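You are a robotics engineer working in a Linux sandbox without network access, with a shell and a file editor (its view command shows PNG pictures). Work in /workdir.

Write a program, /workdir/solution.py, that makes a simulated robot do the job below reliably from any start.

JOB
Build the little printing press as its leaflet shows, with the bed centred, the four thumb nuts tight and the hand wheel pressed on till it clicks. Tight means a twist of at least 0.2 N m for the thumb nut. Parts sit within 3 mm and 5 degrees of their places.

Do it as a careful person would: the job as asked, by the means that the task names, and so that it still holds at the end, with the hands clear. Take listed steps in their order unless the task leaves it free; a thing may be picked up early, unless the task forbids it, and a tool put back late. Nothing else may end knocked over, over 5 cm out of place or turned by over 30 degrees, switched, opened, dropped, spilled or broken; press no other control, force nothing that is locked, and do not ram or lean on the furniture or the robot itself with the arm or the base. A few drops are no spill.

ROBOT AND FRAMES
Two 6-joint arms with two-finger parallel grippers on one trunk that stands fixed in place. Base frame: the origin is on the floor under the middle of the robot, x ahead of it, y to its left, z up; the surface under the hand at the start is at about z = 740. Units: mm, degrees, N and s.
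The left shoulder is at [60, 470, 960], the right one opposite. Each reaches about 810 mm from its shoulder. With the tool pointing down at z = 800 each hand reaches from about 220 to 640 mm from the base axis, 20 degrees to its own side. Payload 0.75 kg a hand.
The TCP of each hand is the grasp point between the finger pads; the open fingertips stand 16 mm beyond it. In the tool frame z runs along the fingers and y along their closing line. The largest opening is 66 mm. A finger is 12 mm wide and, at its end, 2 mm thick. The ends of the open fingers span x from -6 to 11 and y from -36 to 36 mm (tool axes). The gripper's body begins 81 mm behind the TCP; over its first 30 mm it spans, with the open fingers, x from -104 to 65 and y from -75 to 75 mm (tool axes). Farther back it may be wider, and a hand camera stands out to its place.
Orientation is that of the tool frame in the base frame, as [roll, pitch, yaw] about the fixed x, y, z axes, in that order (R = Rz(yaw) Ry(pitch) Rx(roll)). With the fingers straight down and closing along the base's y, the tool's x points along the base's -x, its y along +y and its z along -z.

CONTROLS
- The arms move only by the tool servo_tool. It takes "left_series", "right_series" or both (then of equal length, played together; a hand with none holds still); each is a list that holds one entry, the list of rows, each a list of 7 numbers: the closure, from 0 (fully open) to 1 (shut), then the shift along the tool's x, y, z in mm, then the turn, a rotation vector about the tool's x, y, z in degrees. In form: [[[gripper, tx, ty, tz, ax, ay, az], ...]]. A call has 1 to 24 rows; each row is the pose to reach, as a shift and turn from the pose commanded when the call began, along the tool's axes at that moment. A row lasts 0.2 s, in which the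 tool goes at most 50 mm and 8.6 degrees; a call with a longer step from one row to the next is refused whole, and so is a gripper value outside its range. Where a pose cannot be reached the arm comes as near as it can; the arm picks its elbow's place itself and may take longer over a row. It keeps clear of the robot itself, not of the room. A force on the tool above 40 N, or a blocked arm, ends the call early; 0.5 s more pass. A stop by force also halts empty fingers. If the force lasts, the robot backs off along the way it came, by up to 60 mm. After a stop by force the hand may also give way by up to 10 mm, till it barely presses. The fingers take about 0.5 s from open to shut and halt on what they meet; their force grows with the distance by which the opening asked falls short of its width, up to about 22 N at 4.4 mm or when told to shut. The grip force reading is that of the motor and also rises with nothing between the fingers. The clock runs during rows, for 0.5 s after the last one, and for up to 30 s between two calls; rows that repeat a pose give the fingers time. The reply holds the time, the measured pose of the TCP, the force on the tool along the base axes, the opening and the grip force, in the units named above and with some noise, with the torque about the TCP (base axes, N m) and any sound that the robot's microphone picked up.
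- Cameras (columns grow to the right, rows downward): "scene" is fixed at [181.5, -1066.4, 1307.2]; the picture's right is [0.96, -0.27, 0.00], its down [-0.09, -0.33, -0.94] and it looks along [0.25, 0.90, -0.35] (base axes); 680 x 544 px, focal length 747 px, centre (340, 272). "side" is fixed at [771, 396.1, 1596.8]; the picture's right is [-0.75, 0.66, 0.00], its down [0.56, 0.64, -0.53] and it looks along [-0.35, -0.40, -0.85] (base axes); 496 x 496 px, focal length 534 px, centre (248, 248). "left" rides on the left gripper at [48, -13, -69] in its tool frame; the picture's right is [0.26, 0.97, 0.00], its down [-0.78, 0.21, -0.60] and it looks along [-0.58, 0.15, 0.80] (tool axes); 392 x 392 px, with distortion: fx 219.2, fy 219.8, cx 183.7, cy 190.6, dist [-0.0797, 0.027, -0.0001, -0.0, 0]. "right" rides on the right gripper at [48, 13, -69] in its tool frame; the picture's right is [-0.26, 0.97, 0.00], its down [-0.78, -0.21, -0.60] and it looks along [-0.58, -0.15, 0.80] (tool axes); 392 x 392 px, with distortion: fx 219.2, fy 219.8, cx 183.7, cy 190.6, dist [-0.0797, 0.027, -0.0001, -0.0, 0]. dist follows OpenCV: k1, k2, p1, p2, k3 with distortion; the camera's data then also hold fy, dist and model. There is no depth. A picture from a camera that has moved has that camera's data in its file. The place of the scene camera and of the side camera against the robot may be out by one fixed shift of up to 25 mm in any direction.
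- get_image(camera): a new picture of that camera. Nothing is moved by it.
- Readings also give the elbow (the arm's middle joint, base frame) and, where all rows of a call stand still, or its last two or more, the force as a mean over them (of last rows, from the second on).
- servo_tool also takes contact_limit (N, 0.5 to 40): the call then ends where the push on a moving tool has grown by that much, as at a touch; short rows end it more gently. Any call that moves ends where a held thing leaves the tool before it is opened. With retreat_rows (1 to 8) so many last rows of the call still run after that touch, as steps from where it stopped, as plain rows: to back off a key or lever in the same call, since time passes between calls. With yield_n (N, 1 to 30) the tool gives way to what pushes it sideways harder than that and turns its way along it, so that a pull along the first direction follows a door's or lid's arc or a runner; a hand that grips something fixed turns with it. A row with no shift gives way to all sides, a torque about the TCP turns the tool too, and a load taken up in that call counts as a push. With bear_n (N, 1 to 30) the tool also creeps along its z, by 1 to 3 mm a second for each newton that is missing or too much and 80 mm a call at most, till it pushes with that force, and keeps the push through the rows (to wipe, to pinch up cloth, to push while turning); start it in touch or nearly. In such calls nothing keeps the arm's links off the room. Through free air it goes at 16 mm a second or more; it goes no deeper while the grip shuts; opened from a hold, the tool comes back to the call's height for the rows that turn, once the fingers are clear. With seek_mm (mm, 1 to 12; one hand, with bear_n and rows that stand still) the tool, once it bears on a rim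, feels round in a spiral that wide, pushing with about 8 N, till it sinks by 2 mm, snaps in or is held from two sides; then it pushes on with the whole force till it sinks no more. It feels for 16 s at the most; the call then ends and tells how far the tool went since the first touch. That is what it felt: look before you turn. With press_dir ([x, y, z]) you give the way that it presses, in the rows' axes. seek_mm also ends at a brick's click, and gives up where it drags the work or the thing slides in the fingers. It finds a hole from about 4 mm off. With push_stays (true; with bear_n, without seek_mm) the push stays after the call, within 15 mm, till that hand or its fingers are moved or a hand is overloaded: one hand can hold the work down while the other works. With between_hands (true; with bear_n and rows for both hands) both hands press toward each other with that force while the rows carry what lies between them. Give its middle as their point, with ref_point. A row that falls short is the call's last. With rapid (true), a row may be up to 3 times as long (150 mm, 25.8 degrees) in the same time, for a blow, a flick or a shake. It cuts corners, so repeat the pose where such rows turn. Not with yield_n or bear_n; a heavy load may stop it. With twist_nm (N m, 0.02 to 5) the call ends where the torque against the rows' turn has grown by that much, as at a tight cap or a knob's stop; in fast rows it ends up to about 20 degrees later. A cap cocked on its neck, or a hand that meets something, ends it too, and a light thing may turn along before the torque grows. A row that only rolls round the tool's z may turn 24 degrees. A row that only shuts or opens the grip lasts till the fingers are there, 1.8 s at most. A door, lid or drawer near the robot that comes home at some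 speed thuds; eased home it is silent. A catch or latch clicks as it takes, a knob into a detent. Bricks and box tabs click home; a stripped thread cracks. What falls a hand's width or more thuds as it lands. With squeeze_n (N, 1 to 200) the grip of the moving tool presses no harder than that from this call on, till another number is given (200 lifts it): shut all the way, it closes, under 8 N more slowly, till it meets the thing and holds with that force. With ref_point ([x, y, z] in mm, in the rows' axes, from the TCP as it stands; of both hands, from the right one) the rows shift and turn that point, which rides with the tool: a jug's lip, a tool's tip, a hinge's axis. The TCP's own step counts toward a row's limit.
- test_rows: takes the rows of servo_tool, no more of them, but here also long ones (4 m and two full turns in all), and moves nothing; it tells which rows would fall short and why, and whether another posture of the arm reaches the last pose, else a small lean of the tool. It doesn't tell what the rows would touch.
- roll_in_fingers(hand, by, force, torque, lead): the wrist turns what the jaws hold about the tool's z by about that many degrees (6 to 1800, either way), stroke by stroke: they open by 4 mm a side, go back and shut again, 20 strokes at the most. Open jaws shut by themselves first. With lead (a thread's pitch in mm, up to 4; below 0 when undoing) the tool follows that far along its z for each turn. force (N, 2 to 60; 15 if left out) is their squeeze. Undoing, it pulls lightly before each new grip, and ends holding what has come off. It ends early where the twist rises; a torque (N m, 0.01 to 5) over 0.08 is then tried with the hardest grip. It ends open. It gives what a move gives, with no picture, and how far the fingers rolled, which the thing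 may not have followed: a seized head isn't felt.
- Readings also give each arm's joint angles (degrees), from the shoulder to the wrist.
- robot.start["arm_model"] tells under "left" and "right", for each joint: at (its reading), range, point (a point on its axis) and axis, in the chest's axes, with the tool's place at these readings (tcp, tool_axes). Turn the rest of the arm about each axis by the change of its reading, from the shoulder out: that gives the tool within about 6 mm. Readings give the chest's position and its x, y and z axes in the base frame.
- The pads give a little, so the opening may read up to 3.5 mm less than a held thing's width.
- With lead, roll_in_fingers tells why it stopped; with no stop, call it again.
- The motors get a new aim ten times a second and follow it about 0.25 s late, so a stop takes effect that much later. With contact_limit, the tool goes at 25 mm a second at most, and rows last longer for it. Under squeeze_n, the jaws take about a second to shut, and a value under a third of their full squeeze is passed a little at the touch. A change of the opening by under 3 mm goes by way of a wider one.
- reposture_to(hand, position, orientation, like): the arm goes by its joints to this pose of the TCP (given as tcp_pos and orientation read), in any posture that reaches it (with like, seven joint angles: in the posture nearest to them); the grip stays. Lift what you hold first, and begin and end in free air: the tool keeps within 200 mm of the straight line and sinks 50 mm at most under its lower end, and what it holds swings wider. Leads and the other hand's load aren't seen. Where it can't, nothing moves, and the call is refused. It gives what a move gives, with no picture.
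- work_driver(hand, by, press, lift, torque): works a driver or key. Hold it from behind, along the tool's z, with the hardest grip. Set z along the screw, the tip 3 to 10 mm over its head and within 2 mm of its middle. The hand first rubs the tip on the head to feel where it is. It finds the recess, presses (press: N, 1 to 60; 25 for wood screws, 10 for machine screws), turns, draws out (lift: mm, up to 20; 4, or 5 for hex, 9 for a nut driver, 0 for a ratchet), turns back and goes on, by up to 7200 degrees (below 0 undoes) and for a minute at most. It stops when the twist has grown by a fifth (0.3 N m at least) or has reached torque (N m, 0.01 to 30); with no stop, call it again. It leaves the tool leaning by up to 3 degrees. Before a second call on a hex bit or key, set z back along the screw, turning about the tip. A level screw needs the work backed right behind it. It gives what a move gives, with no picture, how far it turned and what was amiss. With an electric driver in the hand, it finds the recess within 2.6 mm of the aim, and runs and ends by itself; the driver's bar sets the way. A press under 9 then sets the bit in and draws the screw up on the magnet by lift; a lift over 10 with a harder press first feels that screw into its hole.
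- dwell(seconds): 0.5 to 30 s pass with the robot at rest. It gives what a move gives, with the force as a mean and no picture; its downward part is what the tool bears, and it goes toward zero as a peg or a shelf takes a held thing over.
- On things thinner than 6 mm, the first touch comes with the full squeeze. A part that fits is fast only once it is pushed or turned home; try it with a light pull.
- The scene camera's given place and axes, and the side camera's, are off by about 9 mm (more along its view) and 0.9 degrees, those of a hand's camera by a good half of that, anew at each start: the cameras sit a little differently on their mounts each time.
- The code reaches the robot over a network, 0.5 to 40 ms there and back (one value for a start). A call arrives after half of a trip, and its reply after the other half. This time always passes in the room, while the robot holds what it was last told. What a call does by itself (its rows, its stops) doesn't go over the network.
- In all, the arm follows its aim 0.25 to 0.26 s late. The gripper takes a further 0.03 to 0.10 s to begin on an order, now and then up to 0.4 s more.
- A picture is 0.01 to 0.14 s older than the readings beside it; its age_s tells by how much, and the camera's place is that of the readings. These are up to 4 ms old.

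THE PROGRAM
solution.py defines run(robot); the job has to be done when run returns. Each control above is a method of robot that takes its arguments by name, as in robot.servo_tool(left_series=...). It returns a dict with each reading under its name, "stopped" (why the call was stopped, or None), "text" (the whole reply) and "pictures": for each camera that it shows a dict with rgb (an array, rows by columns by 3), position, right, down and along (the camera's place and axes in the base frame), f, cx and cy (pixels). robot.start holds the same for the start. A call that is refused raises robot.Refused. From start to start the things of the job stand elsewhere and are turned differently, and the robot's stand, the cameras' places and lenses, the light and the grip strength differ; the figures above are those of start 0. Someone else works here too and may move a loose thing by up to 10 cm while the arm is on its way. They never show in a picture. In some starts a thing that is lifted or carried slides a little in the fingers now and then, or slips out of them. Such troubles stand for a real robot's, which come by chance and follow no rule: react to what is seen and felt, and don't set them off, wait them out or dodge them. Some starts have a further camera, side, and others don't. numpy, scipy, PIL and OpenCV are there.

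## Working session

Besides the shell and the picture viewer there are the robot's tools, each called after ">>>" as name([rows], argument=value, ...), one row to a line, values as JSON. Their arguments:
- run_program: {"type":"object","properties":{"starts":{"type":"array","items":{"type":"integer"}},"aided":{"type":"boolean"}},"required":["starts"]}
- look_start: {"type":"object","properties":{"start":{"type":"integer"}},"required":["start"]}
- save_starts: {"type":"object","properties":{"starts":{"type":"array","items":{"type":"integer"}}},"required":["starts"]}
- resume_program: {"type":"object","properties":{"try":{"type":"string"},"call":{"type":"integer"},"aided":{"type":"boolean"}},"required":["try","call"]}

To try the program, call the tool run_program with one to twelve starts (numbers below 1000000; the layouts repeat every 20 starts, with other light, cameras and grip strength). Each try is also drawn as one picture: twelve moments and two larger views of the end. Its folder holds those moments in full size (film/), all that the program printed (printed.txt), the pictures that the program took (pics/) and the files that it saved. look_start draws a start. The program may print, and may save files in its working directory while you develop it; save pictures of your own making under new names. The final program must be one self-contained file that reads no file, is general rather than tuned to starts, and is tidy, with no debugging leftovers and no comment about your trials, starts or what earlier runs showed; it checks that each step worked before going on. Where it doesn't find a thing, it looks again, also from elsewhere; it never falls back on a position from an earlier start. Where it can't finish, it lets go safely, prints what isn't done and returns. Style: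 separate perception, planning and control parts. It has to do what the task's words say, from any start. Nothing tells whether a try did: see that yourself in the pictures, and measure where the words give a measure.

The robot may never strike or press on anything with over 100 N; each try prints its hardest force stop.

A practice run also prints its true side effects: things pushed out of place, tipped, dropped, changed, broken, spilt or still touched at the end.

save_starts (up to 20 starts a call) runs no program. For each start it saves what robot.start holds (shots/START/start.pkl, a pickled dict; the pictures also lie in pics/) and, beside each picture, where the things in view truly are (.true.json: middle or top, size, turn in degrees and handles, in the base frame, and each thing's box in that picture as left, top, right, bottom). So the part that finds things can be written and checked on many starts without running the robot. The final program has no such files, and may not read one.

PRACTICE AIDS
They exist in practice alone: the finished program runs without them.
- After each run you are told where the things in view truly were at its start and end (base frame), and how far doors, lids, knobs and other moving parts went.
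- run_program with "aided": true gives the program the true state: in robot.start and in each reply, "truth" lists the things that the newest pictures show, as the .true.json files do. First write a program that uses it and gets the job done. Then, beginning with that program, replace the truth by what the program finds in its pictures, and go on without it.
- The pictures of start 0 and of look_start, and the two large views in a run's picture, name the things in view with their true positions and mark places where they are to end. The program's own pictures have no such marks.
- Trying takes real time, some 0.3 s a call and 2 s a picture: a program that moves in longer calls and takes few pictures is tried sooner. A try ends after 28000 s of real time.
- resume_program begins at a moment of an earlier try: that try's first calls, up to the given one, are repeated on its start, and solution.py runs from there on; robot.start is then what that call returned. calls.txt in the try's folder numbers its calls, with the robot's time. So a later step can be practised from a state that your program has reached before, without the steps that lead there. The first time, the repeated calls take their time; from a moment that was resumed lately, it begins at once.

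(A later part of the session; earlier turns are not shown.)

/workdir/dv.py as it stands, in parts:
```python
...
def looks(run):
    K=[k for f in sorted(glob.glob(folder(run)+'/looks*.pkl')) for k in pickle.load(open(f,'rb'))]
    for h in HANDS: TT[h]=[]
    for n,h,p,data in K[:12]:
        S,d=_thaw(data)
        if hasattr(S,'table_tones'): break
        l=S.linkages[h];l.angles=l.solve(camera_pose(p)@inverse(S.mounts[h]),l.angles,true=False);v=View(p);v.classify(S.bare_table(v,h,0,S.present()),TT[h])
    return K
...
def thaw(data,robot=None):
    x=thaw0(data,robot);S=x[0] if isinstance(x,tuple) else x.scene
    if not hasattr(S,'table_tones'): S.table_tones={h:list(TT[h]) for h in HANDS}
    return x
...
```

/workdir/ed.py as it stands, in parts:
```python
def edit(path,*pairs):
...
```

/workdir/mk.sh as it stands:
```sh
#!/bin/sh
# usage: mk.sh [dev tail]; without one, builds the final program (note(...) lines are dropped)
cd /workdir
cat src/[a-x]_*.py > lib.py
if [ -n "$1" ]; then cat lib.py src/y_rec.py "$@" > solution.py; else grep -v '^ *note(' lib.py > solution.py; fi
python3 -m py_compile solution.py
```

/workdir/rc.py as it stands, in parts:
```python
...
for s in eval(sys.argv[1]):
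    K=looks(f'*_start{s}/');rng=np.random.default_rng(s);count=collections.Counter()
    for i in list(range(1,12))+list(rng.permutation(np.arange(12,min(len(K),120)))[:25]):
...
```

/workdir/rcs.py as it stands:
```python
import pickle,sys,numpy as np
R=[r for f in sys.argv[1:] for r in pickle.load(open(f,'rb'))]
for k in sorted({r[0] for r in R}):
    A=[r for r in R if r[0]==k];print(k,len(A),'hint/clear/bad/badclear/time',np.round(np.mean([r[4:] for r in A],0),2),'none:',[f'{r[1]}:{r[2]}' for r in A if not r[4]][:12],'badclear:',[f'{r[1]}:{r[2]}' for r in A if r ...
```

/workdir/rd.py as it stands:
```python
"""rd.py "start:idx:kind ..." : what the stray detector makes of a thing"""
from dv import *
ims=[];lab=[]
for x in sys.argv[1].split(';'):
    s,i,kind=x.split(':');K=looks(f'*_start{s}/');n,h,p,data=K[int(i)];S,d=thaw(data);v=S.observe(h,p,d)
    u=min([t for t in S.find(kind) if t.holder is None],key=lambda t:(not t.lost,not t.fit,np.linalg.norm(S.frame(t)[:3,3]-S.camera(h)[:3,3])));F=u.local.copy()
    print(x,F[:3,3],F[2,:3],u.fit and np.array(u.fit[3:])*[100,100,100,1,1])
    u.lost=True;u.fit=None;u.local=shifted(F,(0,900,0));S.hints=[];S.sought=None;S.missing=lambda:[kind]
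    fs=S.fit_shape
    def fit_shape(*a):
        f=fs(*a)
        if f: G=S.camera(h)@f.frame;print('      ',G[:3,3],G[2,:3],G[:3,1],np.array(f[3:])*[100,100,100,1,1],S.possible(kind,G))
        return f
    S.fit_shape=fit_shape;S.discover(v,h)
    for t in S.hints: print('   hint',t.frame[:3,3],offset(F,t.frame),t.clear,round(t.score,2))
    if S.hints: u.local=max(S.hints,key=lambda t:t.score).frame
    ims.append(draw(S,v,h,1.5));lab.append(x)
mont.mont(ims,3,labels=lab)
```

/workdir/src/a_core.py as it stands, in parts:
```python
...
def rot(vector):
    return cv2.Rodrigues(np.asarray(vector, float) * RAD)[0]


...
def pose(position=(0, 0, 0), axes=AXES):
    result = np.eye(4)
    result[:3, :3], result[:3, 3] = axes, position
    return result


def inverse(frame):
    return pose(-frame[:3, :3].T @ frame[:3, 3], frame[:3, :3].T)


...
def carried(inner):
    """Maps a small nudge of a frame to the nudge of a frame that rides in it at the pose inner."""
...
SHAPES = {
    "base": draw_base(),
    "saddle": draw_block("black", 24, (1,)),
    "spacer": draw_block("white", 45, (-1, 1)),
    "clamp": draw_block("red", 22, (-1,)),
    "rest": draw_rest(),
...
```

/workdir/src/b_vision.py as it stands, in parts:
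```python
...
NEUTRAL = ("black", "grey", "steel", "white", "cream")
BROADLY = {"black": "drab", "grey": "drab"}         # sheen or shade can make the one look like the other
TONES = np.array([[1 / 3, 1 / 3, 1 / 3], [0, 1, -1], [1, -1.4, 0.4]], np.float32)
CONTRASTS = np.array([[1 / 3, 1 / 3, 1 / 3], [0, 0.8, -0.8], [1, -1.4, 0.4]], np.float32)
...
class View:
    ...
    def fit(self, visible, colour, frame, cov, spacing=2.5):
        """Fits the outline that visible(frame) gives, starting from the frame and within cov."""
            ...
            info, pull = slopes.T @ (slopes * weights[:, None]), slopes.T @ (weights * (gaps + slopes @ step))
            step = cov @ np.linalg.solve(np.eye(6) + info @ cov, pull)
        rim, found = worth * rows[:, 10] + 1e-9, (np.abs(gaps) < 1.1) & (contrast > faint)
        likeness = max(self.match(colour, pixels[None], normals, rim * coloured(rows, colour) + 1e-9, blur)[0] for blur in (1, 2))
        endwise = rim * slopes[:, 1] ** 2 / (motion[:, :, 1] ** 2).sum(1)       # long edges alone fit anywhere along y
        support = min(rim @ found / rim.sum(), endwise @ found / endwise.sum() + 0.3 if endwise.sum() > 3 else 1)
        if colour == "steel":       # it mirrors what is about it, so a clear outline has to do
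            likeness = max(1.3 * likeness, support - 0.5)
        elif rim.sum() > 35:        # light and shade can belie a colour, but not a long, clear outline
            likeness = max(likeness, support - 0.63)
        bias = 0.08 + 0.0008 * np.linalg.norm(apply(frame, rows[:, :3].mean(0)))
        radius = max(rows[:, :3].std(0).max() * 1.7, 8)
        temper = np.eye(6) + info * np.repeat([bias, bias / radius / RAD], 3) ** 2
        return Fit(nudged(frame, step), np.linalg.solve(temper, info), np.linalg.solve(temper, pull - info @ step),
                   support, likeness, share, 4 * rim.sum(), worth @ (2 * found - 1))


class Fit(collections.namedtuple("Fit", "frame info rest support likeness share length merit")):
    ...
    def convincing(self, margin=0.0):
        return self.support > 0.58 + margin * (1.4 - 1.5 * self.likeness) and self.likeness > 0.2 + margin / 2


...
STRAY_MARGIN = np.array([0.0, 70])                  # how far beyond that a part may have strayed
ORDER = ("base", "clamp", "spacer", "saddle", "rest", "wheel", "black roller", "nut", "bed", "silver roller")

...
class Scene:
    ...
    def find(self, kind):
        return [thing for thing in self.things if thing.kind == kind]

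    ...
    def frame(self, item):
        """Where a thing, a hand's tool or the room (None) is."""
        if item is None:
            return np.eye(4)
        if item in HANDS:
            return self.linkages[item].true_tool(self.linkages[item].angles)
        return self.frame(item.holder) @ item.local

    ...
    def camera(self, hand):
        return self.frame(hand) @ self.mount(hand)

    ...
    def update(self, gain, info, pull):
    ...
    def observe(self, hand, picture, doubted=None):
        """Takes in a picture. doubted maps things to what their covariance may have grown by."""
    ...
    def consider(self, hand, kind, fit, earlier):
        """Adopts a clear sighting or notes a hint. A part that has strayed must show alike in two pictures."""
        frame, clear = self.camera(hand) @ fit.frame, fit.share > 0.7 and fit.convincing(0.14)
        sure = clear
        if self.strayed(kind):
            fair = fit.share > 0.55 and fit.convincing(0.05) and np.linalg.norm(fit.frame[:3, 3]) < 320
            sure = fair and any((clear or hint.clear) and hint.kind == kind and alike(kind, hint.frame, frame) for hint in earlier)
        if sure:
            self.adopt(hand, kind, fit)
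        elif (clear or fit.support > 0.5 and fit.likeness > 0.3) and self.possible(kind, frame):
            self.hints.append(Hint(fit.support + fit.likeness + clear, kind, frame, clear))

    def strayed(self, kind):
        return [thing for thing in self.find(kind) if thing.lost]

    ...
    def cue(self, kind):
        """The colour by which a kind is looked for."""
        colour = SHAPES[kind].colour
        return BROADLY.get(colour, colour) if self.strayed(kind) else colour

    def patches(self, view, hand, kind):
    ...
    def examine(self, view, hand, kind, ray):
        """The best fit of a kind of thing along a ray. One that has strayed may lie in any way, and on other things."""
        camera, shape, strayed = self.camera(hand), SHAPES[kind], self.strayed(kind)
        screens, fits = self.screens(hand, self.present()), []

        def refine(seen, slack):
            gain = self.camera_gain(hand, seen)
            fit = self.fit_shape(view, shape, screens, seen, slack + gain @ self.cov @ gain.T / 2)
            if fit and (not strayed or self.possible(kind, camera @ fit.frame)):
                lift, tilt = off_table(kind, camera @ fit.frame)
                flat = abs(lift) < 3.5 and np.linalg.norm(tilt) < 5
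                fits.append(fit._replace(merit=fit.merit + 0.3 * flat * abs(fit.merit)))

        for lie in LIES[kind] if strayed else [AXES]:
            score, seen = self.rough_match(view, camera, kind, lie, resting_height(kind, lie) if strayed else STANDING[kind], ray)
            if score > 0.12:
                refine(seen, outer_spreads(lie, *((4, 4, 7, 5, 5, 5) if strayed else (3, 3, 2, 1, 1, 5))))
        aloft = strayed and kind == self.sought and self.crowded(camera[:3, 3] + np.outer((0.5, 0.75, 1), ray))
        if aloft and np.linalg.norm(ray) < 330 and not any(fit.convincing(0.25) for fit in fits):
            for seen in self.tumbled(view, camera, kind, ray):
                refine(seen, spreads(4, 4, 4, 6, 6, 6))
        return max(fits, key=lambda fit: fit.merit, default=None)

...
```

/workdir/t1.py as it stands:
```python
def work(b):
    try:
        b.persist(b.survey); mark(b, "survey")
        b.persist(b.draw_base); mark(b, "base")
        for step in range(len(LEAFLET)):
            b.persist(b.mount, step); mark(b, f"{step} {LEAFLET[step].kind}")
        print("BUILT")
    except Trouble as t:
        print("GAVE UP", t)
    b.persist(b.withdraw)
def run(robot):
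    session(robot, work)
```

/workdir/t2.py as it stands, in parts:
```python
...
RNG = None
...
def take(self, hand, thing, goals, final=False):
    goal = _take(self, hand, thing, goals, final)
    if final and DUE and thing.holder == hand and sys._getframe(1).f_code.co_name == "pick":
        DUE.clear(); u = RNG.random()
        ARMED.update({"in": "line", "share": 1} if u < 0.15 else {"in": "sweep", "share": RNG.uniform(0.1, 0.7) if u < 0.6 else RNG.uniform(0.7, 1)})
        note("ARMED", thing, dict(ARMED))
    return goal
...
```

```bash
cd /workdir && sed -i 's/elif rim.sum() > 35:  /elif rim.sum() > 28:  /' src/b_vision.py && ./mk.sh t1.py && python3 rd.py "105:15:saddle;120:5:rest;116:10:rest;117:8:black roller;123:8:black roller;119:7:nut" | grep -v False | cut -c1-130 | awk '/:/{c=0} {c++; if (c<6 || /hint/) print}'
```

```text
105:15:saddle [307.6 192.5 752. ] [-0.  0.  1.] None
       [335.7 121.8 749.9] [-0.  0.  1.] [ 0.8 -0.6  0. ] [ 97.6  34.6 100.  125.4  76.9] True
       [336.2 122.6 747.4] [-1.  -0.1 -0. ] [ 0.8 -0.7 -0.1] [ 81.9  26.  100.  154.4  27.2] True
       [331.4 131.3 762.2] [ 1.  -0.1 -0. ] [ 0.8 -0.6 -0.1] [ 79.5  16.5 100.  166.6  27.9] True
       [335.7 121.8 749.8] [ 0.  0. -1.] [ 0.8 -0.6  0. ] [ 95.9  32.9 100.  131.3  72.7] True
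   hint [335.6 121.8 750. ] [38.4 65.6 -3.  -0.5  0.9 -1.2] True 2.33
   hint [335.7 121.8 749.9] [38.4 65.6 -3.  -0.5  0.9 -1.2] True 2.32
120:5:rest [351.4 314.8 762.9] [-0. -0.  1.] [ 89.6  70.5 100.  144.9  29.8]
       [353.3 305.  750.7] [-1.  -0.2 -0. ] [ 1.  -0.1 -0.2] [ 53.9  31.  100.  209.6   4.8] True
       [356.1 328.1 749.6] [ 1.  -0.1  0. ] [ 1.  -0.1 -0.1] [ 72.1  19.1 100.  146.   43.6] True
       [348.9 314.5 768.4] [ 0.1 -0.1 -1. ] [ 1.  -0.1 -0.1] [ 91.3  71.1 100.  131.   28. ] True
       [345.1 314.5 769.3] [-0.1 -1.  -0. ] [-0.   0.1 -1. ] [ 80.8  61.4 100.  133.6  33.3] True
116:10:rest [ 483.6 -319.8  762.9] [-0.  0.  1.] [ 91.9  68.4 100.  165.9  74.1]
       [ 483.1 -320.1  762.8] [-0.1  0.   1. ] [-1.  -0.2  0. ] [ 87.7  66.5 100.  161.7  55.5] True
       [ 487.  -308.6  746.9] [-1. -0.  0.] [-1.  -0.2 -0. ] [ 79.4  26.  100.  226.8  33.9] True
       [ 488.1 -314.9  746.2] [ 1. -0.  0.] [-1.  -0.2 -0. ] [ 81.4  26.5 100.  198.5  35.6] True
       [ 487.2 -308.9  745.8] [-1. -0. -0.] [-1.  -0.2 -0. ] [ 79.6  32.  100.  185.8  39. ] True
   hint [ 483.1 -320.1  762.8] [-0.2  0.5 -0.1  1.6  3.8  0. ] True 2.54
   hint [ 487.2 -308.9  745.8] [ 10.4  -5.4 -17.   -2.8  89.2  -1.8] True 2.12
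117:8:black roller [ 618.2 -146.9  762.2] [0. 0. 1.] [ 88.5  25.5  98.7 223.3  43. ]
       [ 618.7 -147.1  762.2] [-0. -0.  1.] [ 0. -1. -0.] [ 88.8  25.8  98.8 223.3  43.3] True
123:8:black roller [ 614.7 -150.8  762.1] [ 0. -0.  1.] [ 86.9  26.6 100.  219.4  40.5]
       [ 614.8 -151.1  762.2] [-0. -0.  1.] [-0. -1. -0.] [ 87.1  26.7 100.  219.3  40.7] True
119:7:nut [548.8 -89.2 747. ] [0. 0. 1.] [ 96.9  82.6 100.   64.4  30.7]
       [551.1 -88.7 743.4] [0.1 0.  1. ] [-0.  1.  0.] [ 96.7  83.7 100.   63.5  30.4] True
       [551.6 -88.6 743.9] [-0.1  0.  -1. ] [-0.  1.  0.] [ 68.5  67.7 100.   89.2  12.5] True
       [ 559.4 -236.3  748.4] [0.1 0.  1. ] [-0.  1.  0.] [78.8 68.6 49.4 29.8  1.3] True
       [ 561.3 -241.4  750.1] [-0.1  0.1 -1. ] [-0.   1.   0.1] [44.9 59.  52.7 43.4  0.6] True
   hint [551.1 -88.7 743.4] [  2.3  -0.6  -3.6   0.6  -3.5 -26.5] True 2.8
   hint [ 552.3 -236.2  755.7] [ -62.7 -132.9    8.8   69.4   64.    67.1] True 2.44
```

View /workdir/v/a.png

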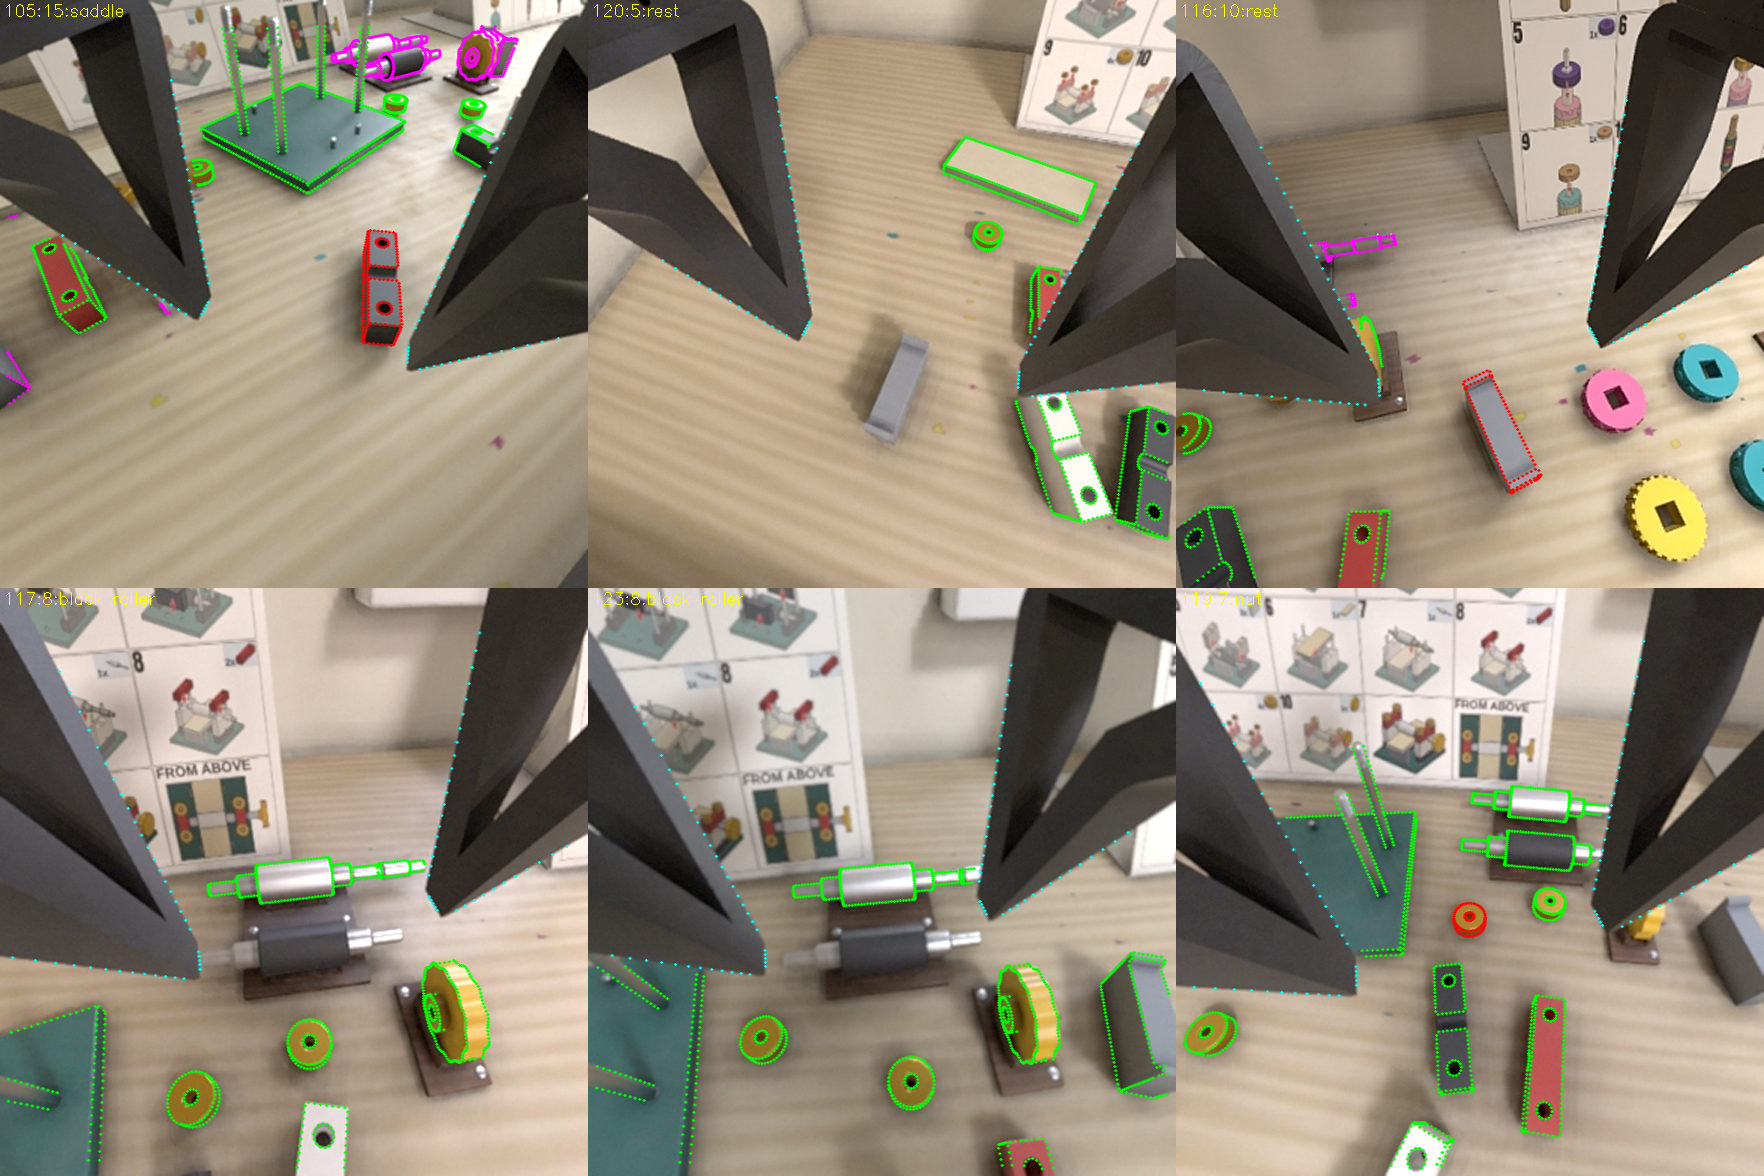

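```bash
cd /workdir && cat > e_.py <<'E'
from ed import edit
edit('src/b_vision.py',
('''BROADLY = {"black": "drab", "grey": "drab"}         # sheen or shade can make the one look like the other
''',''),
('''        """The colour by which a kind is looked for."""
        colour = SHAPES[kind].colour
        return BROADLY.get(colour, colour) if self.strayed(kind) else colour
''','''        """The colour by which a kind is looked for; a sheen can make black look grey."""
        return "drab" if SHAPES[kind].colour == "black" and self.strayed(kind) else SHAPES[kind].colour
'''),
('''        return max(fits, key=lambda fit: fit.merit, default=None)''','''        return max(fits, key=lambda fit: (fit.convincing(), fit.merit), default=None)'''),
('''        sure = clear
        if self.strayed(kind):
            fair = fit.share > 0.55 and fit.convincing(0.05) and np.linalg.norm(fit.frame[:3, 3]) < 320
''','''        sure, fair = clear, fit.share > 0.55 and fit.convincing(0.05) and np.linalg.norm(fit.frame[:3, 3]) < 320
        if self.strayed(kind):
'''),
('''elif (clear or fit.support > 0.5''','''elif (clear or fair or fit.support > 0.5'''))
edit('t2.py',
('''ARMED.update({"in": "line", "share": 1} if u < 0.15 else {"in": "sweep", "share": RNG.uniform(0.1, 0.7) if u < 0.6 else RNG.uniform(0.7, 1)})''',
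'''ARMED.update({"in": "line", "share": 1} if u < 0.35 else {"in": "sweep", "share": RNG.uniform(0.1, 0.6) if u < 0.85 else RNG.uniform(0.6, 0.9)})'''))
E
python3 e_.py && ./mk.sh t2.py
K="saddle,rest,spacer,clamp,nut,bed,black roller,silver roller,wheel"
(OMP_NUM_THREADS=1 timeout 560 python3 rc.py "range(114,120)" "$K" v/r1a.pkl & OMP_NUM_THREADS=1 timeout 560 python3 rc.py "range(120,126)" "$K" v/r1b.pkl; wait); python3 rcs.py v/r1a.pkl v/r1b.pkl
cat > z5.py <<'E'
from dv import *
for s in (114,116,121):
    K=looks(f'*_start{s}/')
    for flip in (0,1):
        row=[]
        for i,(n,h,p,data) in enumerate(K):
            if h=='left' or i<12: continue
            S,d=thaw(data);t=S.find('silver roller')[0]
            if t.holder is not None: break
            if np.linalg.norm((inverse(S.camera(h))@S.frame(t))[:3,3])>210: continue
            t.faith=0
            if flip:
                over=pose(axes=rot(X*180));S.cov[t.slot]=carried(over)@S.cov[t.slot];S.cov[:,t.slot]=S.cov[:,t.slot]@carried(over).T;t.local=t.local@over
            S.observe(h,p,d);row.append((i,round(float(t.faith)),round(t.local[1,1])))
        print(s,flip,row)
E
python3 z5.py
```

```text
bed 20 hint/clear/bad/badclear/time [1.   1.   0.   0.   0.11] none: [] badclear: []
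black roller 14 hint/clear/bad/badclear/time [1.   0.86 0.   0.   0.13] none: [] badclear: []
clamp 43 hint/clear/bad/badclear/time [1.   1.   0.   0.   0.45] none: [] badclear: []
nut 60 hint/clear/bad/badclear/time [1.   1.   0.05 0.02 0.18] none: [] badclear: ['119:7']
rest 41 hint/clear/bad/badclear/time [0.98 0.98 0.02 0.02 0.62] none: ['123:10'] badclear: ['123:10']
saddle 25 hint/clear/bad/badclear/time [1.   1.   0.04 0.   0.75] none: [] badclear: []
silver roller 16 hint/clear/bad/badclear/time [1.   1.   0.19 0.   0.52] none: [] badclear: []
spacer 31 hint/clear/bad/badclear/time [1.   1.   0.39 0.13 0.65] none: [] badclear: ['121:6', '122:7', '125:6']
wheel 31 hint/clear/bad/badclear/time [1.   1.   0.03 0.   0.26] none: [] badclear: []
114 0 [(43, 19, -1), (44, 16, -1), (45, 16, -1), (107, 17, -1), (108, 17, -1)]
114 1 [(43, 19, -1), (44, 16, -1), (45, 15, -1), (107, 17, -1), (108, 17, -1)]
116 0 [(38, 1, -1), (39, 0, -1), (40, 0, -1), (75, 16, -1), (76, 14, -1)]
116 1 [(38, -1, 1), (39, 0, 1), (40, -1, 1), (75, 16, -1), (76, 13, -1)]
121 0 [(28, 0, -1), (29, 0, -1), (30, 0, -1), (53, 20, -1), (54, 16, -1), (55, 15, -1), (89, 19, -1), (90, 17, -1)]
121 1 [(28, 0, 1), (29, 0, 1), (30, 0, 1), (53, 20, -1), (54, 16, -1), (55, 15, -1), (89, 19, -1), (90, 17, -1)]
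```

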